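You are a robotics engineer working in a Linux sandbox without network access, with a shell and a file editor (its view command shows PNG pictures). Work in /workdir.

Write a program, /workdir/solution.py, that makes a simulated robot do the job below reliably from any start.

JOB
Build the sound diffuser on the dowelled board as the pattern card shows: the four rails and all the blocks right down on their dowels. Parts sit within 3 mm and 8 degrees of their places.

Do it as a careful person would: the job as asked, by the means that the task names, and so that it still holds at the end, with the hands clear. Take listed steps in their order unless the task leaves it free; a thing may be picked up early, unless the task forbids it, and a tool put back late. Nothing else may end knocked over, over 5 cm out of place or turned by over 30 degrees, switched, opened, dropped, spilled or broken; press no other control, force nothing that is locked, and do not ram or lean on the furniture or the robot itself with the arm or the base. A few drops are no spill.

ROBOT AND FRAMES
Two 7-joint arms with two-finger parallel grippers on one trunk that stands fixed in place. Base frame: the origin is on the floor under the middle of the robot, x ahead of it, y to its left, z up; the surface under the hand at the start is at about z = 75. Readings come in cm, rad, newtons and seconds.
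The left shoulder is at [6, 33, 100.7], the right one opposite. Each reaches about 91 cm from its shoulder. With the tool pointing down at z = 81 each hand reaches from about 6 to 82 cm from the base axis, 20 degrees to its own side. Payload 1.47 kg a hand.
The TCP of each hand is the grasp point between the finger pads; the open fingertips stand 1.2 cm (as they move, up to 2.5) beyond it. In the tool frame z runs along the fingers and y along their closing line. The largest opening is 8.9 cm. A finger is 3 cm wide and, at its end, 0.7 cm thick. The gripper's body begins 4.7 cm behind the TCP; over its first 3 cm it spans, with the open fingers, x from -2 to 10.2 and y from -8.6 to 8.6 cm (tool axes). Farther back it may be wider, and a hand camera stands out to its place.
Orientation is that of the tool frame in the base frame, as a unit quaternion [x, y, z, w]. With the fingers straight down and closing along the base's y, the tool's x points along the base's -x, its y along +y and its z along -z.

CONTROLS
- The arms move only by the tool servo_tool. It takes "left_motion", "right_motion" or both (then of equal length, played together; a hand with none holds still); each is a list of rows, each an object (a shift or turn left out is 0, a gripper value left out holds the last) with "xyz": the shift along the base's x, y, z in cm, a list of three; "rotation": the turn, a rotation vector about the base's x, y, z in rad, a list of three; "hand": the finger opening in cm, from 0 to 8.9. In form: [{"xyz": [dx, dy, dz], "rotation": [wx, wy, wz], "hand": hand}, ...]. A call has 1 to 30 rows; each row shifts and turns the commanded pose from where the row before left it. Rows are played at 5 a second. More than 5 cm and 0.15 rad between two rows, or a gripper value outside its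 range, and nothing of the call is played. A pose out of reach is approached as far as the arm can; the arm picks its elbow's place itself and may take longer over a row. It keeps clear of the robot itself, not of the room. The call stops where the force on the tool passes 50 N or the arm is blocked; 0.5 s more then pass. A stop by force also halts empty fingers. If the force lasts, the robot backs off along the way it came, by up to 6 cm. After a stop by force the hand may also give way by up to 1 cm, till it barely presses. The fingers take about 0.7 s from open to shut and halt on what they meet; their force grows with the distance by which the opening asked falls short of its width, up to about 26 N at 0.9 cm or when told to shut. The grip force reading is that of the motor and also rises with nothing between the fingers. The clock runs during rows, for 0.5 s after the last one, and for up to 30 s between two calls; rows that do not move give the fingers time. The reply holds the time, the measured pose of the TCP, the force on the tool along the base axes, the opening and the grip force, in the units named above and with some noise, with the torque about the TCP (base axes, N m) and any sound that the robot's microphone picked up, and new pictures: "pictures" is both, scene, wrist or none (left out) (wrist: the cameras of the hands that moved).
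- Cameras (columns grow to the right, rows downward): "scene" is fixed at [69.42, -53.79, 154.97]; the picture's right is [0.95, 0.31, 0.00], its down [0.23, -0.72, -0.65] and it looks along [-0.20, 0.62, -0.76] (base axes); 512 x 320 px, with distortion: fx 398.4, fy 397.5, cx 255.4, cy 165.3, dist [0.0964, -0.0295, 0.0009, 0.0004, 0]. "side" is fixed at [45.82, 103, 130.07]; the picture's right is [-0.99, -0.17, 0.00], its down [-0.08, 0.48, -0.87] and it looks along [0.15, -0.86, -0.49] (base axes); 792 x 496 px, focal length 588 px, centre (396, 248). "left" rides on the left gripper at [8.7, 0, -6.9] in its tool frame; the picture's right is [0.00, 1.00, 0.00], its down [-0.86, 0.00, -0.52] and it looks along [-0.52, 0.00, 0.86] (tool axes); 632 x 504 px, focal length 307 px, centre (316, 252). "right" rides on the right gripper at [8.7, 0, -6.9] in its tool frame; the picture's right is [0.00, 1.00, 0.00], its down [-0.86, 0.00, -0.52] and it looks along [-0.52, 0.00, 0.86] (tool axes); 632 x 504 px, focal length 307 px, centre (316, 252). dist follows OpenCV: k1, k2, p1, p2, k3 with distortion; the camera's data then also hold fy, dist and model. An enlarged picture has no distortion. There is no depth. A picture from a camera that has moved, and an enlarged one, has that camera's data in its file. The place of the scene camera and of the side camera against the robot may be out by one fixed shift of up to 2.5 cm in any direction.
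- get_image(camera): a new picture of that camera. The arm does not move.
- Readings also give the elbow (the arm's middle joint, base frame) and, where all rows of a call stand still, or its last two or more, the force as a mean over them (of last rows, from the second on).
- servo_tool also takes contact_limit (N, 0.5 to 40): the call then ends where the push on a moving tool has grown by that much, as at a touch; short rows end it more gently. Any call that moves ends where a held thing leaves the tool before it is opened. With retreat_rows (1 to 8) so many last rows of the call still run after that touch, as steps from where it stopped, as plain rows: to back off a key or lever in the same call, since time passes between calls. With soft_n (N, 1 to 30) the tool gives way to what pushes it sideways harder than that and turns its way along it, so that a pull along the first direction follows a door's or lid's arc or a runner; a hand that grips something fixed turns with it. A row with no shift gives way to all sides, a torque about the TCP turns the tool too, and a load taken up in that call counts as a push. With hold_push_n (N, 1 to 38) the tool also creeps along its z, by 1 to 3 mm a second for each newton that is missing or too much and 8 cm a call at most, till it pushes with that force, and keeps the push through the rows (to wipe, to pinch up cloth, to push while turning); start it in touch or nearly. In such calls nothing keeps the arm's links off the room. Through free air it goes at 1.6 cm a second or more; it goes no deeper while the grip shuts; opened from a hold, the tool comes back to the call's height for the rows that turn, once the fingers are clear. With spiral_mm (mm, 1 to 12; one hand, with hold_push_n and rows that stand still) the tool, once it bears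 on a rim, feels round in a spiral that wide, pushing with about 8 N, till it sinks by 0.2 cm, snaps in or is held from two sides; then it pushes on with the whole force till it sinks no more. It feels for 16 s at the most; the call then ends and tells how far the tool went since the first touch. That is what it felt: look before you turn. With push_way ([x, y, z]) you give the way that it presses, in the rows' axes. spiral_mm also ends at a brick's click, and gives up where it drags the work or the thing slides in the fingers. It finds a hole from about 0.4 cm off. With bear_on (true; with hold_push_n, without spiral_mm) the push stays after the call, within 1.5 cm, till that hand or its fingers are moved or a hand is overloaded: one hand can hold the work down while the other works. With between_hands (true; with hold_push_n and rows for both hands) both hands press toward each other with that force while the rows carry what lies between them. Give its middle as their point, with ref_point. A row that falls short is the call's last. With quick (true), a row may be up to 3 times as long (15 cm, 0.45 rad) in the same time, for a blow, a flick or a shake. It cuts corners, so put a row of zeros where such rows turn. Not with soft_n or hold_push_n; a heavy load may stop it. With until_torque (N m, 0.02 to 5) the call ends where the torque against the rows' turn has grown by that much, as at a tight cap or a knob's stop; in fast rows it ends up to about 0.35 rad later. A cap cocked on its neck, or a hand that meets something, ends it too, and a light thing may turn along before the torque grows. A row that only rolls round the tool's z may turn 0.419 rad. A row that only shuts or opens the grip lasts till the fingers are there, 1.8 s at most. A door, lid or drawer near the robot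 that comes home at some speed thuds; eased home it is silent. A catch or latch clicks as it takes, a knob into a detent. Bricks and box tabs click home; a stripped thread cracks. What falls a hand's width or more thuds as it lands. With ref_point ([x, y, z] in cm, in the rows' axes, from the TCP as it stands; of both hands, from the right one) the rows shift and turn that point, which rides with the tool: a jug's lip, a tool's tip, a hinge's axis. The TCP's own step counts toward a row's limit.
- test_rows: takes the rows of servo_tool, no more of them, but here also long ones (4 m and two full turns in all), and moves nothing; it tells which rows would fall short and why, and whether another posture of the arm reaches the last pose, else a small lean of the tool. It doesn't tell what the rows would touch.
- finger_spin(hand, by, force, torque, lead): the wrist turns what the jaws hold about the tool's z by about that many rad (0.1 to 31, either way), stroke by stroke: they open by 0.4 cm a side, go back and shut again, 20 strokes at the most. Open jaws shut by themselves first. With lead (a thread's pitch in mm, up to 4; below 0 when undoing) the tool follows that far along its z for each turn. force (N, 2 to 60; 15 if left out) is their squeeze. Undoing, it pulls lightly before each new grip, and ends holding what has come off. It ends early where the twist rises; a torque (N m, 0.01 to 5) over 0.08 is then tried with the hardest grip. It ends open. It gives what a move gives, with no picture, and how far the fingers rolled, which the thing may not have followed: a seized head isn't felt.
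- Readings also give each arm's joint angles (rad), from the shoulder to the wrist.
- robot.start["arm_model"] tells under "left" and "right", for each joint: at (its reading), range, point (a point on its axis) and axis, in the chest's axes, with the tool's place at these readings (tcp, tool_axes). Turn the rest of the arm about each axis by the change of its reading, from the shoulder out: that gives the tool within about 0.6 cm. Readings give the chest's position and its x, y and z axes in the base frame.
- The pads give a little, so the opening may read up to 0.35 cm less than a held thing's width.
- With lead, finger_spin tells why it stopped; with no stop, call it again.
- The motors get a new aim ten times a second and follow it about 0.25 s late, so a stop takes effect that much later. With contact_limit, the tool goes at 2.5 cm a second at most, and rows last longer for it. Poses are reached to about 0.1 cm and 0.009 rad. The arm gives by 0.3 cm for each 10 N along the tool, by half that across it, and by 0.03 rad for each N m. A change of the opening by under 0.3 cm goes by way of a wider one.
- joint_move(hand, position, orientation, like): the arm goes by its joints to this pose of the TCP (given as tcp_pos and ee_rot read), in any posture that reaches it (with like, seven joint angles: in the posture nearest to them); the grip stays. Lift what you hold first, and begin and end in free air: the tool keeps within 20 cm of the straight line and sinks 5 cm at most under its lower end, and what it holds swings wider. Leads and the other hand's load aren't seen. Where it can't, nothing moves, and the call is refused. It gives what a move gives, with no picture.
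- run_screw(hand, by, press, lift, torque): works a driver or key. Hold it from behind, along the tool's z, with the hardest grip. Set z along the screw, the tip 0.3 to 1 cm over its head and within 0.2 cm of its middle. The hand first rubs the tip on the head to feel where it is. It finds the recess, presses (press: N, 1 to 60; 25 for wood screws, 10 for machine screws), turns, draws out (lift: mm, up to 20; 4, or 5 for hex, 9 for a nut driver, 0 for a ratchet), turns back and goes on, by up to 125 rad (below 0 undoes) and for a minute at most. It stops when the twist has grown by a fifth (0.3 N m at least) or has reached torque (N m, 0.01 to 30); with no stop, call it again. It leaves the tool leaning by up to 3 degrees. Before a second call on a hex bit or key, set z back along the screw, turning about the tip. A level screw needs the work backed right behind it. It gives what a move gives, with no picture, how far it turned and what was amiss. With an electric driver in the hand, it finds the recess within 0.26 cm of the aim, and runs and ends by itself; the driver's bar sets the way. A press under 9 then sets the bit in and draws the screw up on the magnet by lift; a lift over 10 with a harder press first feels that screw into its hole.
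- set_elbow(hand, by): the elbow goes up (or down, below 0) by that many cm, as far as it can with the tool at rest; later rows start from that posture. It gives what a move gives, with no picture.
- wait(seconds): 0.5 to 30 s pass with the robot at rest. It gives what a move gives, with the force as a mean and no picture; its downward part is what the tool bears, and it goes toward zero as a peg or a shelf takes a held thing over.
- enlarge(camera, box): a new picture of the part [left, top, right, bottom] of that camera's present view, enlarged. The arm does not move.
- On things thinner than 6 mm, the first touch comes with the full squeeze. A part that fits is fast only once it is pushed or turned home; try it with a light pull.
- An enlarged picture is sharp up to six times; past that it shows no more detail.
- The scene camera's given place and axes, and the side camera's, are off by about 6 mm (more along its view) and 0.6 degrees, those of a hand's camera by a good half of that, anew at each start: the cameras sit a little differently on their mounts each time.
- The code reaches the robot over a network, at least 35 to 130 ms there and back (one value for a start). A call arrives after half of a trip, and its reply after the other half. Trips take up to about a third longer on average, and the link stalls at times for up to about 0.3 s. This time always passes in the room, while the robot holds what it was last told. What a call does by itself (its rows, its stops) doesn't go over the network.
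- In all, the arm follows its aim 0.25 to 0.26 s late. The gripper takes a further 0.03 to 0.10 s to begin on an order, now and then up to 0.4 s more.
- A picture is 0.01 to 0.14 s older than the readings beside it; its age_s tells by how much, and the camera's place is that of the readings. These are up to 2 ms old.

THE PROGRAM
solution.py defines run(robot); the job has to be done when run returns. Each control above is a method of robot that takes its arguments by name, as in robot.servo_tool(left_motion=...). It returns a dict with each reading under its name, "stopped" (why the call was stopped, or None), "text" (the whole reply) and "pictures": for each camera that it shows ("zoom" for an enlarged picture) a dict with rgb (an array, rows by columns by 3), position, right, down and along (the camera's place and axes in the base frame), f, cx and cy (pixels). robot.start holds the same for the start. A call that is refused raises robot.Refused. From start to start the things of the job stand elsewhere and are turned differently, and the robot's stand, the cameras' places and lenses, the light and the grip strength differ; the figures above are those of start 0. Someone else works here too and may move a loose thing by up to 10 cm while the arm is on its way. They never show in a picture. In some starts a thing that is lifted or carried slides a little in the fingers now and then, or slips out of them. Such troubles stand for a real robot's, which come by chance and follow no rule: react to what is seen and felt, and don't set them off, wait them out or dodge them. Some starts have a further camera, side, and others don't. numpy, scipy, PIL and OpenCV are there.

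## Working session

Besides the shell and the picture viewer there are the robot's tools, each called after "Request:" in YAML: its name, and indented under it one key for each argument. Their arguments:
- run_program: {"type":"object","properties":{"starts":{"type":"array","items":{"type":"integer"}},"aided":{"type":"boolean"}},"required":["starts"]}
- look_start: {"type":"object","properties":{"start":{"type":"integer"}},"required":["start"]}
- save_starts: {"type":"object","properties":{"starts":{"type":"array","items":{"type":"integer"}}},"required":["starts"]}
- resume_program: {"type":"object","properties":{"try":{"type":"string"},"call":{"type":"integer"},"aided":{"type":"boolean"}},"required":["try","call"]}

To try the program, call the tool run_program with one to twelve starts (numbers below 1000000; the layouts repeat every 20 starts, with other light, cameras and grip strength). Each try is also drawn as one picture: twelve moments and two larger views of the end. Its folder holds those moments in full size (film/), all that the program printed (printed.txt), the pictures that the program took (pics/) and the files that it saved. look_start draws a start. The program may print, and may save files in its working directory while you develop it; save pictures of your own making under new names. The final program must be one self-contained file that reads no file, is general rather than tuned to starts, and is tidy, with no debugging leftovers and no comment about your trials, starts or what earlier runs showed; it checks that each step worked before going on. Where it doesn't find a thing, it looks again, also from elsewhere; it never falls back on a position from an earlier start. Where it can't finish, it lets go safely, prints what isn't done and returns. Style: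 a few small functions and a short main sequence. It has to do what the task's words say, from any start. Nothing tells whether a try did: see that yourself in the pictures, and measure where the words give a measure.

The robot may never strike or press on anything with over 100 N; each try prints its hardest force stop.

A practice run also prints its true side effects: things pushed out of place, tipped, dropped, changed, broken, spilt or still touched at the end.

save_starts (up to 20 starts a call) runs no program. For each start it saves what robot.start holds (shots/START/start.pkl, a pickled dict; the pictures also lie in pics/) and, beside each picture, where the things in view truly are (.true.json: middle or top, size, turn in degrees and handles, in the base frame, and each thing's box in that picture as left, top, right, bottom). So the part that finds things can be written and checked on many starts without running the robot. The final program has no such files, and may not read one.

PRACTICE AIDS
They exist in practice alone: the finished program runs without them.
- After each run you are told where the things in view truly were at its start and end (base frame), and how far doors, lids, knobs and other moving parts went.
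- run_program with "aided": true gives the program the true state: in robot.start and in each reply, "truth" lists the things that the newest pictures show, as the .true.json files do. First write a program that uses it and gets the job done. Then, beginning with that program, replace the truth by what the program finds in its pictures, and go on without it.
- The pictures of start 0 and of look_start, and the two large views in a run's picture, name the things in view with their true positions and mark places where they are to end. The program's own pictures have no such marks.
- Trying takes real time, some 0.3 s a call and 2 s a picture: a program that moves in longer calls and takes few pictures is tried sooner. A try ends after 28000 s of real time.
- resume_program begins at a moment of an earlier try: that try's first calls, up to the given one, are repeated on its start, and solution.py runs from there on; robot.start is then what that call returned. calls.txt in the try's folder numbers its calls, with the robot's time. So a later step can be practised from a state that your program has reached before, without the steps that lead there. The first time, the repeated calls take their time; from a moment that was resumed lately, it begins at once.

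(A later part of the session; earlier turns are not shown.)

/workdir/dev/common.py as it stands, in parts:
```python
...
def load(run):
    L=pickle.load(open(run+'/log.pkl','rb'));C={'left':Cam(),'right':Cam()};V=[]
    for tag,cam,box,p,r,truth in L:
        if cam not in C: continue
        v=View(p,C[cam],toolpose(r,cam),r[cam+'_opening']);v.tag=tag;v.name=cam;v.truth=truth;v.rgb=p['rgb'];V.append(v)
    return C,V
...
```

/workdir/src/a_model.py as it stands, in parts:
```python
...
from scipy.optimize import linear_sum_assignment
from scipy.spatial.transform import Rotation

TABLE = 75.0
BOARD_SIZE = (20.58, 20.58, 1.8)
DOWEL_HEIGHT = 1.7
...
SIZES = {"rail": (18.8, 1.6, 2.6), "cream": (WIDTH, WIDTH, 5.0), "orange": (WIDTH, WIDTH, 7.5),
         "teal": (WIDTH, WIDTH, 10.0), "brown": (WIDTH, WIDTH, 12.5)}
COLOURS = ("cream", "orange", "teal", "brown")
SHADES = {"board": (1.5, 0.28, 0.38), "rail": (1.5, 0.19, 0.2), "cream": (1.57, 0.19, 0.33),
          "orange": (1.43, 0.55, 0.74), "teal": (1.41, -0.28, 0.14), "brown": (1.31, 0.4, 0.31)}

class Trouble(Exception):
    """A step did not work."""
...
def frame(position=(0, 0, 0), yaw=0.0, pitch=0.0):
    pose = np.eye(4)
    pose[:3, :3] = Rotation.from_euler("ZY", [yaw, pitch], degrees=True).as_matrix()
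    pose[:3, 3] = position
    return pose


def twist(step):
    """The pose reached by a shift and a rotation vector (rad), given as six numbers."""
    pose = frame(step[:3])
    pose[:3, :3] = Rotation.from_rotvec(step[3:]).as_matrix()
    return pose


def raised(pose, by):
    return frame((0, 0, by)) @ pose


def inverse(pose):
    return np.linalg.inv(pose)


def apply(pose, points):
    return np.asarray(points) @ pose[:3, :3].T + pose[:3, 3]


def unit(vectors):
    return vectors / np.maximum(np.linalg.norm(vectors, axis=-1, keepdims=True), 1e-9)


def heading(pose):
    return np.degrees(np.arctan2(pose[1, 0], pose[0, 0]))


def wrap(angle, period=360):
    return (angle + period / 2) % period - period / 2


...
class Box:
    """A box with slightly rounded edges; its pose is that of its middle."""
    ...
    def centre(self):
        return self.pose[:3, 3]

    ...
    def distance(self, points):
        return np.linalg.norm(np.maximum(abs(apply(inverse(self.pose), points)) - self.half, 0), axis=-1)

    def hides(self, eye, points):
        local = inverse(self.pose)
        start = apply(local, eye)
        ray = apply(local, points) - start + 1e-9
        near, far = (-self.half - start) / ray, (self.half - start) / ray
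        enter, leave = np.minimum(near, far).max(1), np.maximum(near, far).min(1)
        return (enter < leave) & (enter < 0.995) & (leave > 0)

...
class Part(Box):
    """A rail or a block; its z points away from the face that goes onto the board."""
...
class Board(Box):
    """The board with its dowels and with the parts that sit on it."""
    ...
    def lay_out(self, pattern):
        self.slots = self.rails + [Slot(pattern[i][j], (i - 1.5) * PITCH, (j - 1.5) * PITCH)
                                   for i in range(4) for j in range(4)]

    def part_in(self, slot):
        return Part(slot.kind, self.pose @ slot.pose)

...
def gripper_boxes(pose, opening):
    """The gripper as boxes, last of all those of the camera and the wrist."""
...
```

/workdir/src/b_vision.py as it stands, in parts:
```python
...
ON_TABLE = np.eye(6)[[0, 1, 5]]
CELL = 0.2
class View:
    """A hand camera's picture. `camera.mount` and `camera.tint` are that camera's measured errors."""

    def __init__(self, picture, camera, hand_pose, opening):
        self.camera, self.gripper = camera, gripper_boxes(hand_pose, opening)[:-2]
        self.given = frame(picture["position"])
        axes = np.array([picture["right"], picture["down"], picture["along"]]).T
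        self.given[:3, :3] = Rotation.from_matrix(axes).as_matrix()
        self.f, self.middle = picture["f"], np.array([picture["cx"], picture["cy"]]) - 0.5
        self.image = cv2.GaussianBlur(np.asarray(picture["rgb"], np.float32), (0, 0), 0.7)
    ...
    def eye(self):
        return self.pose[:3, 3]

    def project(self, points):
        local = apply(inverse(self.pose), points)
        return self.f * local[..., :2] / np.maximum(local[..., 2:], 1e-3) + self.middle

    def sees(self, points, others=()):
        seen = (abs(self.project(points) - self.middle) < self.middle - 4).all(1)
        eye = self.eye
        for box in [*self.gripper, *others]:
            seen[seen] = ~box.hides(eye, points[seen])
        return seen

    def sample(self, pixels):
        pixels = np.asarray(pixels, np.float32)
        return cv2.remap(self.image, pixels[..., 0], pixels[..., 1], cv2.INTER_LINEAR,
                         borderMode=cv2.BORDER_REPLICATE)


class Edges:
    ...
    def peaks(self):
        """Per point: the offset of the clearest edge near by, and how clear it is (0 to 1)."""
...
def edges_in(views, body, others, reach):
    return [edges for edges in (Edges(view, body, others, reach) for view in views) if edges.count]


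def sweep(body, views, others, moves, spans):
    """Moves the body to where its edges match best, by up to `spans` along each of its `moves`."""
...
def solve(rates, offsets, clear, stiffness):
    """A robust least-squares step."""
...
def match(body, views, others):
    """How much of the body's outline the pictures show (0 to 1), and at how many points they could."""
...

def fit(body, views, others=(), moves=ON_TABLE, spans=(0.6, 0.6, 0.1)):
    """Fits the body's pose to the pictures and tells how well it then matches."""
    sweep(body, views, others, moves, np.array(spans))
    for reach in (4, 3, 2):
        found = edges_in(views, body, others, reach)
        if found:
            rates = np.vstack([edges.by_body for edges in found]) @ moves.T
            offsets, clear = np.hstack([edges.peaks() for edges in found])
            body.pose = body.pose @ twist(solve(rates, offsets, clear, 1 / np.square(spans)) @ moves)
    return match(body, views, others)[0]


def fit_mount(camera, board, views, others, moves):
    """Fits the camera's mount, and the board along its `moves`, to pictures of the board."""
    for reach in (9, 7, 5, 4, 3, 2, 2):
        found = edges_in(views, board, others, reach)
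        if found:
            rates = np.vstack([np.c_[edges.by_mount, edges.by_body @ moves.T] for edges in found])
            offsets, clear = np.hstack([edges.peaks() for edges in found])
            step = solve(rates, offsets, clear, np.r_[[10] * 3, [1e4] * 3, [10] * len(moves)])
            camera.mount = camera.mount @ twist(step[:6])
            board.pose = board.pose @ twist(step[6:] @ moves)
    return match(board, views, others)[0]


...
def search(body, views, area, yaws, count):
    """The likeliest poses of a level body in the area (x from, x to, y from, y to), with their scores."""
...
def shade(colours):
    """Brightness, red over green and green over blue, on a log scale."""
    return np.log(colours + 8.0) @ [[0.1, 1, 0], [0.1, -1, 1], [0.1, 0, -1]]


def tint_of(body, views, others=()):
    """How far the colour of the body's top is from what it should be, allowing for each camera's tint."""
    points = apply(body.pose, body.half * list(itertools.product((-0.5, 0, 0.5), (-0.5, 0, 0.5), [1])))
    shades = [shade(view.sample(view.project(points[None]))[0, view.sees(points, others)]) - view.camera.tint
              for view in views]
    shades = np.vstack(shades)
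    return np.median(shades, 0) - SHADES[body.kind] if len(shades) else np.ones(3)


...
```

```bash
cd /workdir; python3 - <<'E'
s=open('src/b_vision.py').read()
i=s.index('def tint_of')
s=s[:i]+'''def has_its_colour(part, views, others):
    points = apply(part.pose, part.half * list(itertools.product((-0.5, 0, 0.5), (-0.5, 0, 0.5), [1])))
    boxes = [box for other in others if other is not part for box in other.boxes()]
    colours = np.vstack([view.sample(view.project(points[None]))[0, view.sees(points, boxes)] for view in views])
    return len(colours) > 0 and np.linalg.norm(shade(np.median(colours, 0)) - SHADES[part.kind]) < 0.33


def card_cells(view, board):
    """The shades and the pose of the 4 x 4 coloured cells that stand tilted behind the board."""
    plane, steps, pad = frame(board.centre + (21, 0, 5), pitch=-30), np.arange(-24, 24, CELL), 40
    grid = apply(plane, np.stack(np.meshgrid(steps, steps, [0], indexing="ij"), -1)[:, :, 0])
    shades = shade(view.sample(view.project(grid)))
    shades[~view.sees(grid.reshape(-1, 3)).reshape(grid.shape[:2])] = 0
    beside_numbers = np.zeros((13, 11))
    beside_numbers[[0, 1, -2, -1]] = 1 / 44
    gaps = np.linalg.norm(shades[:, :, None] - [SHADES[colour] for colour in COLOURS], axis=-1)
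    gaps, shades = (cv2.filter2D(image.astype(np.float32), -1, beside_numbers) for image in (gaps, shades))
    lattice = np.array(list(itertools.product(np.arange(4) - 1.5, np.arange(4) - 1.5, [0])))
    fits, span = [], len(steps) - 2 * pad
    for size, yaw in itertools.product(np.arange(3.0, 3.9, 0.2), range(-12, 13, 4)):
        cells = np.rint(apply(frame(yaw=yaw), size * lattice)[:, :2] / CELL).astype(int) + pad
        cost = np.sort(np.stack([gaps[i:i + span:2, j:j + span:2] for i, j in cells], -1))[..., :4].mean((2, 3))
        shift = 2 * np.array(np.unravel_index(cost.argmin(), cost.shape))
        fits.append((cost.min(), shades[tuple((cells + shift).T)], plane @ frame((*steps[shift + pad], 0), yaw)))
    return min(fits, key=lambda one: one[0])[1:]


def read_card(view, board):
    """The card's pattern (rows away from the robot, columns to the left) and its stand; None where it is unclear."""
    shades, pose = card_cells(view, board)
    colours = np.repeat(COLOURS, 4)
    gaps = shades[:, None] - shades.mean(0) - [SHADES[colour] for colour in colours]
    gaps = np.linalg.norm(gaps - gaps.mean((0, 1)), axis=-1)
    cells, chosen = linear_sum_assignment(gaps ** 2)
    if (gaps[cells, chosen] > np.minimum(gaps.min(1), 0.22)).any():
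        return None
    return colours[chosen].reshape(4, 4).tolist(), Box(pose @ frame((1, 0, -4)), (21, 19, 9))
'''
s=s.replace('''"""A hand camera's picture. `camera.mount` and `camera.tint` are that camera's measured errors."""''','''"""A hand camera's picture. `camera.mount` is the measured error of that camera's given pose."""''')
open('src/b_vision.py','w').write(s)
s=open('src/a_model.py').read()
s=s.replace('''SHADES = {"board": (1.5, 0.28, 0.38), "rail": (1.5, 0.19, 0.2), "cream": (1.57, 0.19, 0.33),
          "orange": (1.43, 0.55, 0.74), "teal": (1.41, -0.28, 0.14), "brown": (1.31, 0.4, 0.31)}''','''SHADES = {"rail": (1.5, 0.19, 0.2), "cream": (1.57, 0.19, 0.33), "orange": (1.43, 0.55, 0.74),
          "teal": (1.41, -0.28, 0.14), "brown": (1.31, 0.4, 0.31)}''')
s=s.replace('''from scipy.spatial.transform''','''from scipy.spatial import Delaunay
from scipy.spatial.transform''')
s=s.replace('''    def hides(self''','''    def corners(self):
        return apply(self.pose, self.half * list(itertools.product((-1, 1), repeat=3)))

    def underside(self):
        """Points that cover the bottom face."""
        xs, ys = (np.linspace(-half, half, int(half / 0.3) + 2) for half in self.half[:2])
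        return apply(self.pose, np.stack(np.meshgrid(xs, ys, [-self.half[2]]), -1).reshape(-1, 3))

    def hides(self''')
s=s.replace('''def wrap(''','''def rotation_of(pose):
    return Rotation.from_matrix(pose[:3, :3])


def wrap(''')
open('src/a_model.py','w').write(s)
E
cat > src/c_hand.py <<'E'

# ---------------------------------------------------------------- moving

OPEN = 8.9
SHOULDER, ARM_LENGTH, HAND_LENGTH, WRIST_OFFSET = (6, 33, 100.7), 63.0, 24.7, 7.6


class Hand:
    """One arm with its gripper and camera. `load` is the part it holds and `grip` its own pose in that part."""

    def __init__(self, robot, side):
        self.robot, self.side, self.sign = robot, side, 1 if side == "left" else -1
        self.shoulder = np.array(SHOULDER) * (1, self.sign, 1)
        self.mount, self.load, self.grip, self.parked = np.eye(4), None, None, False
        self.read(robot.start)

    def read(self, reply):
        self.pose = frame(reply[f"{self.side}_tcp_pos"])
        self.pose[:3, :3] = Rotation.from_quat(reply[f"{self.side}_ee_rot"]).as_matrix() * (-1, 1, -1)
        self.opening = reply[f"{self.side}_opening"]
        self.force = np.array(reply[f"{self.side}_force"])
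        self.torque = np.array(reply[f"{self.side}_wrist_torque"])
        self.wrist = np.degrees(reply[f"{self.side}_joint angles"][6])
        if self.load:
            self.load.pose = self.pose @ inverse(self.grip)

    def look(self):
        picture = self.robot.get_image(camera=self.side)["pictures"][self.side]
        return View(picture, self, self.pose, self.opening)

    def bearing(self, pose):
        x, y = pose[:2, 3] - self.shoulder[:2]
        return np.degrees(np.arctan2(y, x))

    def wrist_for(self, pose):
        """About where the last joint stands at that pose."""
        return wrap(self.sign * (heading(pose) - self.bearing(pose)) - 180)

    def stretch(self, pose):
        x, y, z = apply(inverse(pose), self.shoulder)
        return np.hypot(np.hypot(x, y) - WRIST_OFFSET, z - HAND_LENGTH)

    def reaches(self, pose):
        return self.stretch(pose) <= ARM_LENGTH and abs(self.wrist_for(pose)) < 152

    def play(self, rows, **options):
        """Plays the rows and tells whether they were cut short."""
        for first in range(0, len(rows), 30):
            reply = self.robot.servo_tool(**{f"{self.side}_motion": rows[first:first + 30]}, **options)
            self.read(reply)
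            if self.load and self.opening < SIZES[self.load.kind][1] - 0.6:
                lost, self.load = self.load, None
                raise Trouble(f"a {lost.kind} part slipped out of the fingers", lost.centre)
            if reply["stopped"]:
                return True
        return False

    def move(self, target, turn=None, opening=None, step=4.0, **options):
        """Goes straight to the target and tells whether it touched something on the way."""
        start, shift = self.pose, target[:3, 3] - self.pose[:3, 3]
        turn = wrap(heading(target) - heading(start)) if turn is None else turn
        leans = [rotation_of(frame(yaw=-heading(pose)) @ pose).as_rotvec() for pose in (start, target)]
        angle = np.hypot(np.radians(turn), np.linalg.norm(leans[1] - leans[0]))
        count = int(max(np.linalg.norm(shift) / step, angle / 0.14)) + 1
        way = [rotation_of(frame(yaw=heading(start) + part * turn)) *
               Rotation.from_rotvec(leans[0] + part * (leans[1] - leans[0])) for part in np.linspace(0, 1, count + 1)]
        rows = [{"xyz": (shift / count).tolist(), "rotation": (after * before.inv()).as_rotvec().tolist()}
                for before, after in zip(way, way[1:])]
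        if opening is not None:
            rows[0]["hand"] = float(opening)
        return self.play(rows + [{"xyz": [0, 0, 0]}] * 2, **options)

    def miss(self, target):
        """How far from the target the hand is, counting a turn at the length of a block."""
        error = inverse(target) @ self.pose
        return max(np.linalg.norm(error[:3, 3]), 10 * rotation_of(error).magnitude())

    def go(self, target, tolerance=0.6, **options):
        """Goes to the target through free air, and corrects what is left over."""
        for _ in range(3):
            if self.move(target, **options):
                raise Trouble("the hand met something on its way", self.pose[:3, 3])
            if self.miss(target) < tolerance:
                return
            options.pop("turn", None)
        if self.miss(target) > 2 * tolerance + 0.3:
            raise Trouble("the arm does not get there", target[:3, 3])

    def swing(self, target, **options):
        """Goes to the target, turning the way round that the wrist allows."""
        rough = self.sign * (self.wrist_for(target) - self.wrist) + self.bearing(target) - self.bearing(self.pose)
        self.go(target, turn=rough + wrap(heading(target) - heading(self.pose) - rough), **options)

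    def set_fingers(self, opening):
        self.play([{"hand": float(opening)}, {"xyz": [0, 0, 0]}])
E
cat > src/d_job.py <<'E'

# ---------------------------------------------------------------- planning

IN_HAND = np.array([0.5, 0.15, 0.5, 0.01, 0.12, 0.01])


def standing(kind, x=0.0, y=0.0, yaw=0.0):
    return Part(kind, frame((x, y, TABLE + SIZES[kind][2] / 2), yaw))


def width_for(kind):
    """The opening at which the fingers pass a part."""
    return SIZES[kind][1] + (1.1 if kind == "rail" else 1.4)


def turns(kind):
    """The turns after which a part looks the same."""
    return [frame(yaw=yaw) for yaw in range(0, 360, 180 if kind == "rail" else 90)]


def grips(kind, leans=(0,)):
    """Hand poses in a part's frame, in groups of equals, the better ones first."""
    top = SIZES[kind][2] / 2
    if kind == "rail":
        return [frame((shift, 0, top - 0.7), 0, lean) @ frame((0, 0, 1.2)) for lean in leans for shift in (0, -2, 2, -4)]
    return [frame((0, 0, top - depth), 0, lean) @ frame((0, 0, 1.2)) for lean in leans for depth in (2.2, 0.9)]


def in_the_way(pose, kind, things, margin):
    """The things that the gripper would touch when it comes down to that pose, to hold such a part."""
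    boxes = gripper_boxes(pose, width_for(kind)) + gripper_boxes(pose, SIZES[kind][1])[1:6:4]
    points = np.vstack([box.underside() for box in boxes])
    return {thing for thing in things for box in thing.boxes() if box.distance(points).min() < margin}


class Job:
    """What is known of the table, and the steps of the job."""

    def __init__(self, robot):
        self.builder, self.helper = Hand(robot, "left"), Hand(robot, "right")
        self.board, self.card, self.room, self.loose = None, None, None, []

    def things(self, but=None):
        return [thing for thing in (self.board, self.card, *self.loose) if thing and thing is not but]

    def open_slots(self, kind):
        return [slot for slot in self.board.slots if slot.kind == kind and not slot.filled]

    def missing(self, kind):
        in_hand = [hand.load for hand in (self.builder, self.helper) if hand.load]
        return len(self.open_slots(kind)) - sum(part.kind == kind for part in self.loose + in_hand)

    def above(self, pose, load=None, grip=None):
        """The pose raised till the fingers, and the load in that grip, are above everything."""
        tops = [box.corners()[:, 2].max() for thing in self.things() for box in thing.boxes()]
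        lowest = Part(load.kind, pose @ inverse(grip)).corners()[:, 2].min() if load else pose[2, 3] - 3
        return raised(pose, max(max([TABLE + SIZES["brown"][2], *tops]) + 1.5 - lowest, 0))

    # ---- going places

    def travel(self, hand, target, opening=None):
        """Takes the hand over everything to a pose above the target, with the other hand out of the way."""
        other = self.helper if hand is self.builder else self.builder
        if not other.parked:
            self.park(other)
        self.fly(hand, target, opening)

    def fly(self, hand, target, opening=None):
        hand.parked = False
        clear = self.above(hand.pose, hand.load, hand.grip)
        if hand.miss(clear) > 0.5:
            hand.go(clear)
        hand.swing(self.above(target, hand.load, hand.grip), opening=opening)

    def park(self, hand):
        self.fly(hand, frame((28, 50 * hand.sign, 108), 90 * hand.sign))
        hand.parked = True

    def view_from(self, hand, x, y, z, yaw, pitch=0):
        pose = frame((x, y, z), yaw, pitch)
        while hand.stretch(pose) > ARM_LENGTH:
            pose[:2, 3] += unit(hand.shoulder[:2] - pose[:2, 3])
        while not hand.reaches(pose):
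            pose = pose @ frame(yaw=-5 * hand.sign * np.sign(hand.wrist_for(pose)))
        self.travel(hand, pose, None if hand.load else OPEN)
        return hand.look()

    # ---- finding things

    def find_board(self):
        board = self.board or Board(frame((0, 0, TABLE + BOARD_SIZE[2] / 2)))
        yaw, (x, y) = heading(board.pose), board.centre[:2] if self.board else (48, 19)
        for dx, dy in (0, 0), (8, -12), (-8, 12), (8, 12), (-8, -12), (0, -30):
            view = self.view_from(self.builder, x + dx - 6, y + dy, 106, 180, 16)
            area = (x + dx - 20, x + dx + 20, y + dy - 25, y + dy + 25)
            for _, board.pose in search(board, [view], area, np.arange(yaw - 45, yaw + 45, 3), 3):
                if fit(board, [view], self.loose) > 0.55:
                    self.board = board
                    return view
        raise Trouble("the board was not found")

    def find_pattern(self):
        x, y = self.board.centre[:2]
        for dx, dy, *rest in (11, 6, 103, 180, 31), (9, 10, 106, 90), (1, 0, 106, 10), (14, -6, 105, 180, 31):
            reading = read_card(self.view_from(self.builder, x + dx, y + dy, *rest), self.board)
            if reading:
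                self.board.lay_out(reading[0])
                self.card = reading[1]
                return
        raise Trouble("the card could not be read")

    def calibrate(self, hand, views, moves):
        if fit_mount(hand, self.board, views, self.loose, moves) < 0.55:
            raise Trouble("the pictures of the board do not agree")

    def scan(self, hand, shift=0):
        """Pictures of the table on the hand's own side of the board."""
        x, y = self.board.centre[:2]
        return [self.view_from(hand, x + dx + shift, y + hand.sign * (dy + shift), 108, hand.sign * yaw)
                for dx, dy, yaw in ((-6, 42, 270), (6, 24, 270), (6, 32, 90), (-6, 18, 90))]

    def survey(self):
        """Finds the board, the pattern and the parts, and measures how the cameras sit on the hands."""
        views = [self.find_board()]
        self.builder, self.helper = sorted((self.builder, self.helper), key=lambda hand: hand.stretch(self.board.pose))
        x, y = self.board.centre[:2]
        views += [self.view_from(self.builder, x + dx, y + dy, z, yaw)
                  for dx, dy, z, yaw in ((0, -2, 101, 90), (0, 5, 96, 180), (5, 1, 103, 270))]
        self.calibrate(self.builder, [view for view in views if view.camera is self.builder], ON_TABLE)
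        self.find_pattern()
        views += self.scan(self.builder)
        far_side = self.scan(self.helper)
        self.calibrate(self.helper, far_side, ON_TABLE[:0])
        self.take_stock(views + far_side)
        self.room = Delaunay([corner[:2] for thing in (self.board, *self.loose) for corner in thing.corners()])

    def take_stock(self, views):
        """Forgets the loose parts that are not where they were, and searches for the missing ones."""
        self.loose = [part for part in self.loose if self.still_there(part, views)]
        x, y = self.board.centre[:2]
        found = []
        for kind in filter(self.missing, SIZES):
            yaws = range(-90, 90, 3) if kind == "rail" else range(-45, 45, 6)
            for _, pose in search(standing(kind), views, (x - 28, x + 36, y - 58, y + 58), yaws, 10):
                part = Part(kind, pose)
                found.append((fit(part, views, self.things()), part))
        for quality, part in sorted(found, key=lambda one: -one[0]):
            apart = all(thing.distance(part.underside() + (0, 0, 1)).min() > 0 for thing in self.things())
            if quality > 0.5 and self.missing(part.kind) and apart and has_its_colour(part, views, self.things()):
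                self.loose.append(part)

    def still_there(self, part, views):
        """Refits a part that the pictures show well; False where they show its place without it."""
        others, twin = self.things(but=part), Part(part.kind, part.pose)
        if match(twin, views, others)[1] < 30:
            return True
        quality = fit(twin, views, others)
        if quality > 0.55:
            part.pose = twin.pose
        return quality > 0.35

    def look_around(self, spot):
        hand = min((self.builder, self.helper), key=lambda hand: np.linalg.norm(spot[:2] - hand.shoulder[:2]))
        self.take_stock([self.view_from(hand, spot[0] + dx, spot[1] + dy, 108, yaw, pitch)
                         for dx, dy, yaw, pitch in ((0, -4, 90, 0), (-6, 0, 180, 16), (0, 4, 270, 0))])

    # ---- choosing grips and places

    def holds(self, hand, part, grip):
        """The hand's ways to take the part in such a grip: what is in the way, and its pose in the part."""
        for turn in turns(part.kind):
            pose = part.pose @ turn @ grip
            if hand.reaches(pose) and hand.reaches(self.above(pose, part, turn @ grip)):
                yield in_the_way(pose, part.kind, self.things(but=part), 0.3), turn @ grip

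    def seats(self, part, grip):
        """The builder's ways to seat the part, best with the camera over the board: what is in the way, slot, turn."""
        ways = []
        for slot, turn in itertools.product(self.open_slots(part.kind), turns(part.kind)):
            pose = self.board.pose @ slot.pose @ turn @ grip
            if self.builder.reaches(pose) and self.builder.reaches(self.above(pose, part, grip)):
                outward = pose[:3, 0] @ (pose[:3, 3] - self.board.centre)
                ways.append((-outward, in_the_way(pose, part.kind, self.things(but=part), 0.15), slot, turn))
        return [way[1:] for way in sorted(ways, key=lambda way: (len(way[1]), way[0]))]

    def easiest(self, plans):
        """The first of the plans with the fewest things in its way, all of them loose."""
        return min((plan for plan in plans if plan[0] <= set(self.loose)), key=lambda plan: len(plan[0]), default=None)

    def free_spot(self, hand, part, grip):
        """A roomy place among the parts, in reach of this hand and of the builder."""
        x, y = self.board.centre[:2]
        spots = np.array(list(itertools.product(np.arange(x - 20, x + 9, 1.5), np.arange(y - 45, y + 45, 1.5), [TABLE + 1])))
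        spots = spots[self.room.find_simplex(spots[:, :2]) >= 0]
        room = np.min([thing.distance(spots) for thing in self.things(but=part)], 0)
        order = np.argsort(0.03 * np.linalg.norm(spots - self.board.centre, axis=1) - np.minimum(room, 9))
        for spot, turn in itertools.product(spots[order], (0, 45, -45)):
            placed = standing(part.kind, *spot[:2], heading(part.pose) + turn)
            pose = placed.pose @ grip
            if (np.linalg.norm(spot[:2] - part.centre[:2]) > 5 and hand.reaches(pose)
                    and self.builder.stretch(self.above(placed.pose @ grips(part.kind)[-1], part, grips(part.kind)[-1])) < ARM_LENGTH - 2
                    and min(thing.distance(placed.underside() + (0, 0, 1)).min() for thing in self.things(but=part)) > 1
                    and not in_the_way(pose, part.kind, self.things(but=part), 0.5)):
                return placed
        raise Trouble("there is no room to set a part down")

    # ---- handling

    def pick(self, hand, part, grip):
        """Checks the part from above, grips it and lifts it clear."""
        self.travel(hand, raised(part.pose @ grip, 9), width_for(part.kind))
        view = hand.look()
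        found = fit(part, [view], self.things(), spans=(0.9, 0.9, 0.12)) > 0.45
        if not found or not all([self.still_there(other, [view]) for other in self.loose if other is not part]):
            raise Trouble("a part is not where it was", part.centre)
        pose = part.pose @ grip
        if in_the_way(pose, part.kind, self.things(but=part), 0.1):
            raise Trouble("something is in the way of the fingers", part.centre)
        hand.go(raised(pose, 4.5), contact_limit=6)
        hand.go(pose, 0.15, contact_limit=6)
        hand.set_fingers(0)
        if abs(hand.opening - SIZES[part.kind][1]) > 0.4:
            raise Trouble("the fingers missed the part", part.centre)
        self.loose.remove(part)
        hand.load, hand.grip = part, self.as_gripped(part, hand)
        hand.go(self.above(hand.pose, part, hand.grip))

    @staticmethod
    def as_gripped(part, hand):
        """The hand's pose in the part, once the pads have centred and squared it."""
        local = inverse(hand.pose) @ part.pose
        side = local[:3, abs(local[1, :3]).argmax()]
        square = twist(np.r_[0, 0, 0, np.cross(side * np.sign(side[1]), (0, 1, 0))])
        local[:3, :3], local[1, 3] = square[:3, :3] @ local[:3, :3], 0
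        return inverse(local)

    def see_load(self, hand, view):
        """Measures how the load lies in the fingers."""
        part, axes = hand.load, hand.grip[:3, :3].T
        moves = np.block([[axes, np.zeros((3, 3))], [np.cross(hand.grip[:3, 3], axes), axes]])
        sweep(part, [view], self.things(), moves[::2], IN_HAND[::2] * 2)
        quality = refine(part, [view], self.things(), moves, IN_HAND)
        hand.grip = inverse(part.pose) @ hand.pose
        return quality

    def release(self, hand):
        part, hand.load = hand.load, None
        hand.set_fingers(width_for(part.kind))
        hand.go(self.above(raised(hand.pose, 6)))

    def set_down(self, hand, placed):
        """Stands the load on the table."""
        part = hand.load
        self.travel(hand, placed.pose @ hand.grip)
        self.see_load(hand, hand.look())
        pose = placed.pose @ hand.grip
        hand.go(raised(pose, 1), 0.2, contact_limit=6)
        hand.move(raised(pose, -0.6), step=0.2, contact_limit=4)
        part.pose = standing(part.kind, *part.centre[:2], heading(part.pose)).pose
        self.loose.append(part)
        self.release(hand)

    def move_aside(self, part, tried=()):
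        """Moves the part, or first what is in the way of that, to a free spot near the board."""
        plan = self.easiest((blockers, hand, hold) for grip in grips(part.kind, (0, 20, 35, 50))
                            for hand in (self.builder, self.helper) for blockers, hold in self.holds(hand, part, grip)
                            if not blockers & set(tried))
        if not plan:
            raise Trouble(f"no hand gets at a {part.kind} part", part.centre)
        blockers, hand, grip = plan
        if blockers:
            return self.move_aside(max(blockers, key=lambda other: other.centre[2]), (*tried, part))
        self.pick(hand, part, grip)
        self.set_down(hand, self.free_spot(hand, part, hand.grip))

    def hover(self, slot, turn):
        """Holds the load just over its place, measures it and the board, and gives the hand's pose for seating it."""
        hand = self.builder
        seated = self.board.part_in(slot)
        self.travel(hand, seated.pose @ turn @ hand.grip)
        beside = [box for box in self.board.boxes() if box.distance(seated.underside()).min() < 2]
        depth = max(DOWEL_HEIGHT, *(box.half[2] * 2 for box in beside if box is not self.board))if len(beside) > 1 else DOWEL_HEIGHT
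        hand.go(raised(seated.pose @ turn @ hand.grip, depth + 1.3), contact_limit=6)
        view = hand.look()
        if fit(self.board, [view], [*self.loose, hand.load], spans=(0.6, 0.6, 0.04)) < 0.4:
            raise Trouble("the board is not where it was")
        if self.see_load(hand, view) < 0.3:
            raise Trouble("the part is not seen in the fingers")
        return self.board.pose @ slot.pose @ turn @ hand.grip, depth

    def seat(self, slot, turn):
        """Lowers the load onto its dowels, gently, and lets go once it is right down."""
        hand = self.builder
        for _ in range(4):
            pose, depth = self.hover(slot, turn)
            hand.go(raised(pose, depth + 0.4), 0.03)
            for height in np.linspace(depth + 0.4, -0.5, int(depth / 2.5) + 2)[1:]:
                if hand.move(raised(pose, height), step=0.25, contact_limit=5):
                    break
            if hand.pose[2, 3] < pose[2, 3] + 0.35:
                slot.filled = True
                return self.release(hand)
            hand.move(raised(hand.pose, depth + 1.3 + pose[2, 3] - hand.pose[2, 3]), step=1)
        raise Trouble(f"a {slot.kind} part does not go onto its dowels")

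    def advance(self, kind):
        """Seats one part of that kind, or makes one ready for that."""
        hand = self.builder
        parts = sorted((part for part in self.loose if part.kind == kind), key=lambda part: -hand.stretch(part.pose))
        if not parts:
            raise Trouble(f"a {kind} part was not found")
        plans = []
        for grip in grips(kind):
            for there, *_ in self.seats(parts[0], grip)[:1]:
                plans += [(there | here, part, hold) for part in parts for here, hold in self.holds(hand, part, grip)]
        plan = self.easiest(plans)
        if not plan or plan[0]:
            return self.move_aside(max(plan[0], key=lambda other: other.centre[2]) if plan else parts[0])
        self.pick(hand, *plan[1:])
        self.seat(*self.seats(hand.load, hand.grip)[0][1:])

    def recover(self, spot=None):
        """Gets the hands empty and clear, and looks again."""
        for hand in self.builder, self.helper:
            if hand.load:
                self.set_down(hand, self.free_spot(hand, hand.load, hand.grip))
            elif not hand.parked:
                hand.set_fingers(max(hand.opening, min(hand.opening + 1.4, 5.5)))
                hand.move(self.above(hand.pose))
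        if spot is None:
            self.find_board()
        else:
            self.look_around(spot)
        if any(map(self.missing, SIZES)):
            self.take_stock(self.scan(self.builder, 3) + self.scan(self.helper, 3))

    def build(self):
        troubles = 0
        for kind in SIZES:
            while self.open_slots(kind):
                try:
                    self.advance(kind)
                except Trouble as trouble:
                    print(trouble.args[0])
                    troubles += 1
                    if troubles > 4:
                        raise
                    self.recover(*trouble.args[1:])


def run(robot):
    job = Job(robot)
    try:
        job.survey()
        job.build()
    except Trouble as trouble:
        print("Not done:", trouble.args[0])
    for hand in job.builder, job.helper:
        job.park(hand)
E
python3 - <<'E'
s=open('/workdir/src/b_vision.py').read()
old=s[s.index('def fit(body'):s.index('def fit_mount')]
new='''def refine(body, views, others, moves, spans):
    """Draws the body's edges onto the nearest ones in the pictures and tells how well it then matches."""
    for reach in (4, 3, 2):
        found = edges_in(views, body, others, reach)
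        if found:
            rates = np.vstack([edges.by_body for edges in found]) @ moves.T
            offsets, clear = np.hstack([edges.peaks() for edges in found])
            body.pose = body.pose @ twist(solve(rates, offsets, clear, 1 / np.square(spans)) @ moves)
    return match(body, views, others)[0]


def fit(body, views, others=(), moves=ON_TABLE, spans=(0.6, 0.6, 0.1)):
    """Fits the body's pose to the pictures and tells how well it then matches."""
    sweep(body, views, others, moves, np.array(spans))
    return refine(body, views, others, moves, spans)


'''
open('/workdir/src/b_vision.py','w').write(s.replace(old,new))
E
cat > dev/debug.py <<'E'


# ================================================================ development hooks
import pickle as _pk, time as _tm, traceback as _tb, functools as _ft
_LOG=open('log.txt','w'); _T0=_tm.time(); _S={'t':0,'n':0,'truth':None,'job':None}; _V=[]
np.set_printoptions(suppress=True,linewidth=250,precision=2)
def _log(*a): print(f"[{_S['n']} t={_S['t']:.0f} r={_tm.time()-_T0:.0f}]",*a,file=_LOG,flush=True)
def _p(M): return f"{M[:3,3].round(2)} {Rotation.from_matrix(M[:3,:3]).as_euler('ZYX',degrees=True).round(1)}"
def _d(a):
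    if isinstance(a,Hand): return a.side
    if isinstance(a,Part): return f"{a.kind}@{_p(a.pose)}"
    if isinstance(a,Slot): return f"slot {a.kind} {a.pose[:2,3].round(1)}"
    if isinstance(a,np.ndarray) and a.shape==(4,4): return _p(a)
    if isinstance(a,(list,tuple,set)): return '('+', '.join(map(_d,a))+')' if len(a)<5 else f'[{len(a)}]'
    if isinstance(a,float): return f'{a:.2f}'
    if isinstance(a,(View,Job,Box)): return type(a).__name__
    return str(a)
def _trace(cls,name,after=None):
    f=getattr(cls,name)
    def g(self,*a,**k):
        _log('>',name,*map(_d,a),k or '')
        r=f(self,*a,**k)
        if after: _log('<',name,after(self,r,*a))
        return r
    setattr(cls,name,g)
class _Robot:
    def __init__(s,r): s.r=r; s.start=r.start; s.Refused=r.Refused
    def __getattr__(s,name):
        f=getattr(s.r,name)
        def g(**k):
            r=f(**k); _S['n']+=1; _S['t']=r.get('time',_S['t'])
            if r.get('truth'): _S['truth']=r['truth']
            if r.get('stopped'): _log('   STOP',r['stopped'])
            for key in r:
                if 'sound' in key or 'reach' in key: _log('   NOTE',key,r[key])
            return r
        return g
_move=Hand.move
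def _mv(self,target,*a,**k):
    try: return _move(self,target,*a,**k)
    finally:
        e=self.pose@inverse(target)
        _log('  move',self.side[0],_p(target),'err',(self.pose[:3,3]-target[:3,3]).round(2),np.degrees(rotation_of(e).as_rotvec()).round(2),'F',self.force,self.torque,'o',self.opening,'q7',round(self.wrist),round(self.wrist_for(target)),'st',round(self.stretch(target)),k.get('contact_limit',''))
Hand.move=_mv
_look=Hand.look
def _lk(self):
    v=_look(self); j=_S['job']; v.n=_S['n']
    _V.append(dict(n=v.n,side=self.side,pose=self.pose,opening=self.opening,mount=self.mount,given=v.given,truth=_S['truth'],
        board=j.board and (j.board.pose,[(s.kind,s.filled) for s in j.board.slots]),card=j.card and j.card.pose,loose=[(p.kind,p.pose) for p in j.loose],load=self.load and (self.load.kind,self.grip)))
    _log('  look',self.side); return v
Hand.look=_lk
_fit=fit
def fit(body,views,*a,**k):
    p=body.pose; q=_fit(body,views,*a,**k)
    if len(views)==1 and (isinstance(body,Board) or q<.5 or 'spans' in k): _log('   fit',body.kind,f'{q:.2f}',_p(body.pose),'moved',_p(inverse(p)@body.pose))
    return q
_sl=Job.see_load
def _see(self,hand,view):
    g=hand.grip; q=_sl(self,hand,view)
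    _log('   load',f'{q:.2f}','in hand',_p(inverse(hand.grip)),'was',_p(inverse(g))); return q
Job.see_load=_see
for _n in 'pick set_down move_aside seat recover look_around release'.split(): _trace(Job,_n)
_trace(Job,'calibrate',lambda s,r,h,*a:_p(h.mount)+' board '+_p(s.board.pose))
_trace(Job,'take_stock',lambda s,r,*a:' '.join(f'{p.kind}{p.centre[:2].round(1)}' for p in s.loose)+str([s.missing(k) for k in SIZES]))
_trace(Job,'find_pattern',lambda s,r:''.join(x.kind[0] for x in s.board.slots))
_init=Job.__init__
def _in(self,robot): _S['job']=self; _init(self,robot)
Job.__init__=_in
_ti=Trouble.__init__
def _tr(self,*a): _log('!!! TROUBLE',*a); Exception.__init__(self,*a)
Trouble.__init__=_tr
_run=run
def run(robot):
    try: _run(_Robot(robot))
    except Exception: _log(_tb.format_exc()); print(_tb.format_exc()[-600:])
    finally:
        _log('end'); _pk.dump(_V,open('views.pkl','wb')); _LOG.close()
E
cat > build.py <<'E'
import glob,sys
s='\n'.join(open(f).read().rstrip('\n')+'\n' for f in sorted(glob.glob('/workdir/src/*.py')))
if 'final' not in sys.argv: s+=open('/workdir/dev/debug.py').read()
compile(s,'solution.py','exec')
open('/workdir/solution.py','w').write(s);print(s.count('\n'),'lines')
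E
python3 build.py
cat > dev/t3.py <<'E'
exec(open('/workdir/dev/common.py').read())
for s in (0,3,5,10,13,15,19,2):
    C,V=load(f'runs/005_start{s}')
    b=Board(frame((0,0,TABLE+.9)))
    b.pose=search(b,V[:1],(25,75,-30,50),range(-45,45,3),1)[0][1]; fit(b,V[:1])
    fit_mount(C['left'],b,V[:4],[],np.eye(6)[[0,1,5]])
    print(s,[(lambda r:r and ''.join(c[0] for row in r[0] for c in row))(read_card(V[k],b)) for k in (0,1,3,5)])
E
python3 dev/t3.py
```

```text
996 lines
0 ['ctcotobcbcotobtb', None, None, None]
3 ['ctcotobcbcotobtb', None, None, None]
5 [None, 'ctcotobcbcotobtb', None, None]
10 ['ctcotobcbcotobtb', None, None, None]
13 ['ctcotobcbcotobtb', 'ctcotobcbcotobtb', None, None]
15 ['ctcotobcbcotobtb', None, None, None]
19 ['ctcotobcbcotobtb', 'ctcotobcbcotobtb', None, None]
2 ['ctcotobcbcotobtb', None, None, None]
```

```bash
cd /workdir; cat > dev/t3.py <<'E'
exec(open('/workdir/dev/common.py').read())
for s in (0,3,5,10,13,15,19,2):
    C,V=load(f'runs/005_start{s}')
    b=Board(frame((0,0,TABLE+.9)))
    b.pose=search(b,V[:1],(25,75,-30,50),range(-45,45,3),1)[0][1]; fit(b,V[:1])
    fit_mount(C['left'],b,V[:4],[],np.eye(6)[[0,1,5]])
    for k in 0,1,3:
        shades,pose=card_cells(V[k],b)
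        colours = np.repeat(COLOURS, 4)
        gaps = shades[:, None] - shades.mean(0) - [SHADES[colour] for colour in colours]
        gaps = np.linalg.norm(gaps - gaps.mean((0, 1)), axis=-1) if 0 else np.linalg.norm(shades[:,None]-shades.mean(0)-(np.array([SHADES[c] for c in colours])-np.mean([SHADES[c] for c in colours],0)),axis=-1)
        cells, chosen = linear_sum_assignment(gaps ** 2)
        print(s,k,''.join(c[0] for c in colours[chosen]),gaps[cells,chosen].max().round(2),(np.sort(gaps)[:,4]-gaps[cells,chosen]).min().round(2),(pose[:3,3]-b.centre).round(1))
E
python3 dev/t3.py
```

```text
0 0 ctcotobcbcotobtb 0.14 0.27 [20.7  7.6  4.8]
0 1 ctcotobcbcotobtb 0.34 0.09 [20.7  6.8  4.8]
0 3 ctcoctcotobbbbot 0.75 -0.1 [18.2  7.2  3.4]
3 0 ctcotobcbcotobtb 0.13 0.27 [21.3  5.6  5.2]
3 1 ctcotoocbcotbbtb 0.58 0.0 [21.3  5.2  5.2]
3 3 bbcbttcotoococbt 1.02 -0.08 [18.6  6.   3.6]
5 0 tobtbcotootbcccb 0.37 0.0 [24.1  6.4  6.8]
5 1 ctcotobcbcotobtb 0.18 0.17 [21.3  6.   5.2]
5 3 bbccttcotootocbb 1.13 -0.07 [18.6  6.4  3.6]
10 0 ctcotobcbcotobtb 0.12 0.27 [22.   5.6  5.6]
10 1 ctcotobcbcotbbto 0.55 0.0 [22.4  4.8  5.8]
10 3 ctcoctcotoobbbbt 0.79 -0.09 [19.6  6.   4.2]
13 0 ctcotobcbcotobtb 0.14 0.28 [20.   6.   4.4]
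13 1 ctcotobcbcotobtb 0.13 0.28 [20.   5.6  4.4]
13 3 ctcotobcbcotobtb 1.19 0.05 [20.   6.4  4.4]
15 0 ctcotobcbcotobtb 0.13 0.26 [22.   7.6  5.6]
15 1 ctcotoocbcotbbtb 0.6 0.0 [22.4  7.2  5.8]
15 3 cttbcctcbtoooobb 0.57 -0.23 [19.6  5.2  4.2]
19 0 ctcotobcbcotobtb 0.12 0.26 [21.7  6.4  5.4]
19 1 ctcotobcbcotobtb 0.16 0.24 [21.7  6.4  5.4]
19 3 ctcoctcotoobbbbt 0.67 -0.02 [19.3  7.2  4. ]
2 0 ctcotobcbcotobtb 0.13 0.28 [22.   6.4  5.6]
2 1 ctcotobcbcotbbto 0.54 0.0 [22.4  6.   5.8]
2 3 bctbctcotoocobbt 1.31 -0.19 [19.6  6.8  4.2]
```

Request:
run_program:
  starts: [0,13]
  aided: true

```text
start 0: the program ran to its end; ended at 672 s after 313 calls; force stops 0; side effects: none; picture: runs/006_start0/film.png
truly, at the start (base frame, cm): dowelled board middle [55.8, 18.0, 76.7], turned -96.0 degrees; edge rail middle [55.0, 36.6, 76.3], turned -3.0 degrees; edge rail middle [56.8, 32.8, 76.3], turned 0.0 degrees; edge rail middle [55.7, 4.0, 76.3], turned -1.0 degrees; edge rail middle [60.1, -2.0, 76.3], turned -7.0 degrees; short diffuser block middle [50.7, 56.8, 77.5], turned -81.0 degrees; short diffuser block middle [41.0, 41.9, 77.5], turned -90.0 degrees; short diffuser block middle [40.3, -0.3, 77.5], turned -112.0 degrees; short diffuser block middle [45.9, -17.2, 77.5], turned -83.0 degrees; middle diffuser block middle [58.9, 56.3, 78.8], turned -64.0 degrees; middle diffuser block middle [52.0, 44.2, 78.8], turned -93.0 degrees; middle diffuser block middle [49.8, -8.0, 78.8], turned -81.0 degrees; middle diffuser block middle [53.7, -19.8, 78.8], turned -124.0 degrees; long diffuser block middle [64.7, 42.2, 80.0], turned -85.0 degrees; long diffuser block middle [58.1, 44.5, 80.0], turned -81.0 degrees; long diffuser block middle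 [57.9, -9.1, 80.0], turned -89.0 degrees
truly, at the end (base frame, cm): dowelled board middle [55.7, 18.0, 76.7], turned -96.0 degrees; edge rail middle [55.6, 8.5, 78.1], turned -5.0 degrees; edge rail middle [46.3, 18.1, 78.1], turned 84.0 degrees; edge rail middle [55.9, 27.5, 78.1], turned 174.0 degrees; edge rail middle [65.3, 17.9, 78.1], turned -96.0 degrees; short diffuser block middle [54.2, 24.6, 79.3], turned 175.0 degrees; short diffuser block middle [48.7, 12.2, 79.3], turned 84.0 degrees; short diffuser block middle [57.7, 15.6, 79.3], turned 84.0 degrees; short diffuser block middle [49.5, 20.8, 79.3], turned 83.0 degrees; middle diffuser block middle [43.0, -1.1, 78.8], turned -8.0 degrees; middle diffuser block middle [52.0, 44.2, 78.8], turned -93.0 degrees; middle diffuser block middle [61.5, 11.0, 80.5], turned 175.0 degrees; middle diffuser block middle [53.7, -19.8, 78.8], turned -124.0 degrees; long diffuser block middle [64.7, 42.2, 80.0], turned -85.0 degrees; long diffuser block middle [38.8, 31.5, 80.0], turned -80.0 degrees; long diffuser block middle [57.9, -9.1, 80.0], turned -89.0 degrees
the hand met something on its way
the hand met something on its way
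a orange part does not go onto its dowels
a part is not where it was
the hand met something on its way
Not done: the hand met something on its way

start 13: the program ran to its end; ended at 324 s after 142 calls; force stops 0; side effects: none; picture: runs/006_start13/film.png
truly, at the start (base frame, cm): dowelled board middle [52.1, 9.3, 76.7], turned -89.0 degrees; edge rail middle [51.9, 26.7, 76.3], turned 0.0 degrees; edge rail middle [51.6, 23.2, 76.3], turned 1.0 degrees; edge rail middle [45.4, -6.2, 76.3], turned 9.0 degrees; edge rail middle [51.8, -11.5, 76.3], turned 2.0 degrees; short diffuser block middle [39.7, 45.3, 77.5], turned -84.0 degrees; short diffuser block middle [37.4, 26.3, 77.5], turned -71.0 degrees; short diffuser block middle [35.0, -18.5, 77.5], turned -123.0 degrees; short diffuser block middle [36.5, -28.0, 77.5], turned -109.0 degrees; middle diffuser block middle [50.7, 41.1, 78.8], turned -89.0 degrees; middle diffuser block middle [46.3, 34.5, 78.8], turned -90.0 degrees; middle diffuser block middle [45.4, -17.4, 78.8], turned -88.0 degrees; middle diffuser block middle [45.6, -29.2, 78.8], turned -52.0 degrees; long diffuser block middle [57.2, 40.4, 80.0], turned -71.0 degrees; long diffuser block middle [54.4, 32.7, 80.0], turned -99.0 degrees; long diffuser block middle [54.6, -18.0, 80.0], turned 70.0 degrees
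truly, at the end (base frame, cm): dowelled board middle [52.1, 9.3, 76.7], turned -89.0 degrees; edge rail middle [51.9, 26.7, 76.3], turned 0.0 degrees; edge rail middle [51.6, 23.2, 76.3], turned 1.0 degrees; edge rail middle [42.6, 8.3, 78.1], turned -89.0 degrees; edge rail middle [51.1, 18.7, 78.1], turned -179.0 degrees; short diffuser block middle [39.7, 45.3, 77.5], turned -84.0 degrees; short diffuser block middle [37.4, 26.3, 77.5], turned -71.0 degrees; short diffuser block middle [35.0, -18.5, 77.5], turned -123.0 degrees; short diffuser block middle [36.5, -28.0, 77.5], turned -109.0 degrees; middle diffuser block middle [50.7, 41.1, 78.8], turned -89.0 degrees; middle diffuser block middle [46.3, 34.5, 78.8], turned -90.0 degrees; middle diffuser block middle [45.4, -17.4, 78.8], turned -88.0 degrees; middle diffuser block middle [45.6, -29.2, 78.8], turned -52.0 degrees; long diffuser block middle [57.2, 40.4, 80.0], turned -71.0 degrees; long diffuser block middle [54.4, 32.7, 80.0], turned -99.0 degrees; long diffuser block middle [33.6, -5.5, 80.0], turned 69.0 degrees
the hand met something on its way
the hand met something on its way
a part is not where it was
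a part is not where it was
a part is not where it was
Not done: a part is not where it was
```

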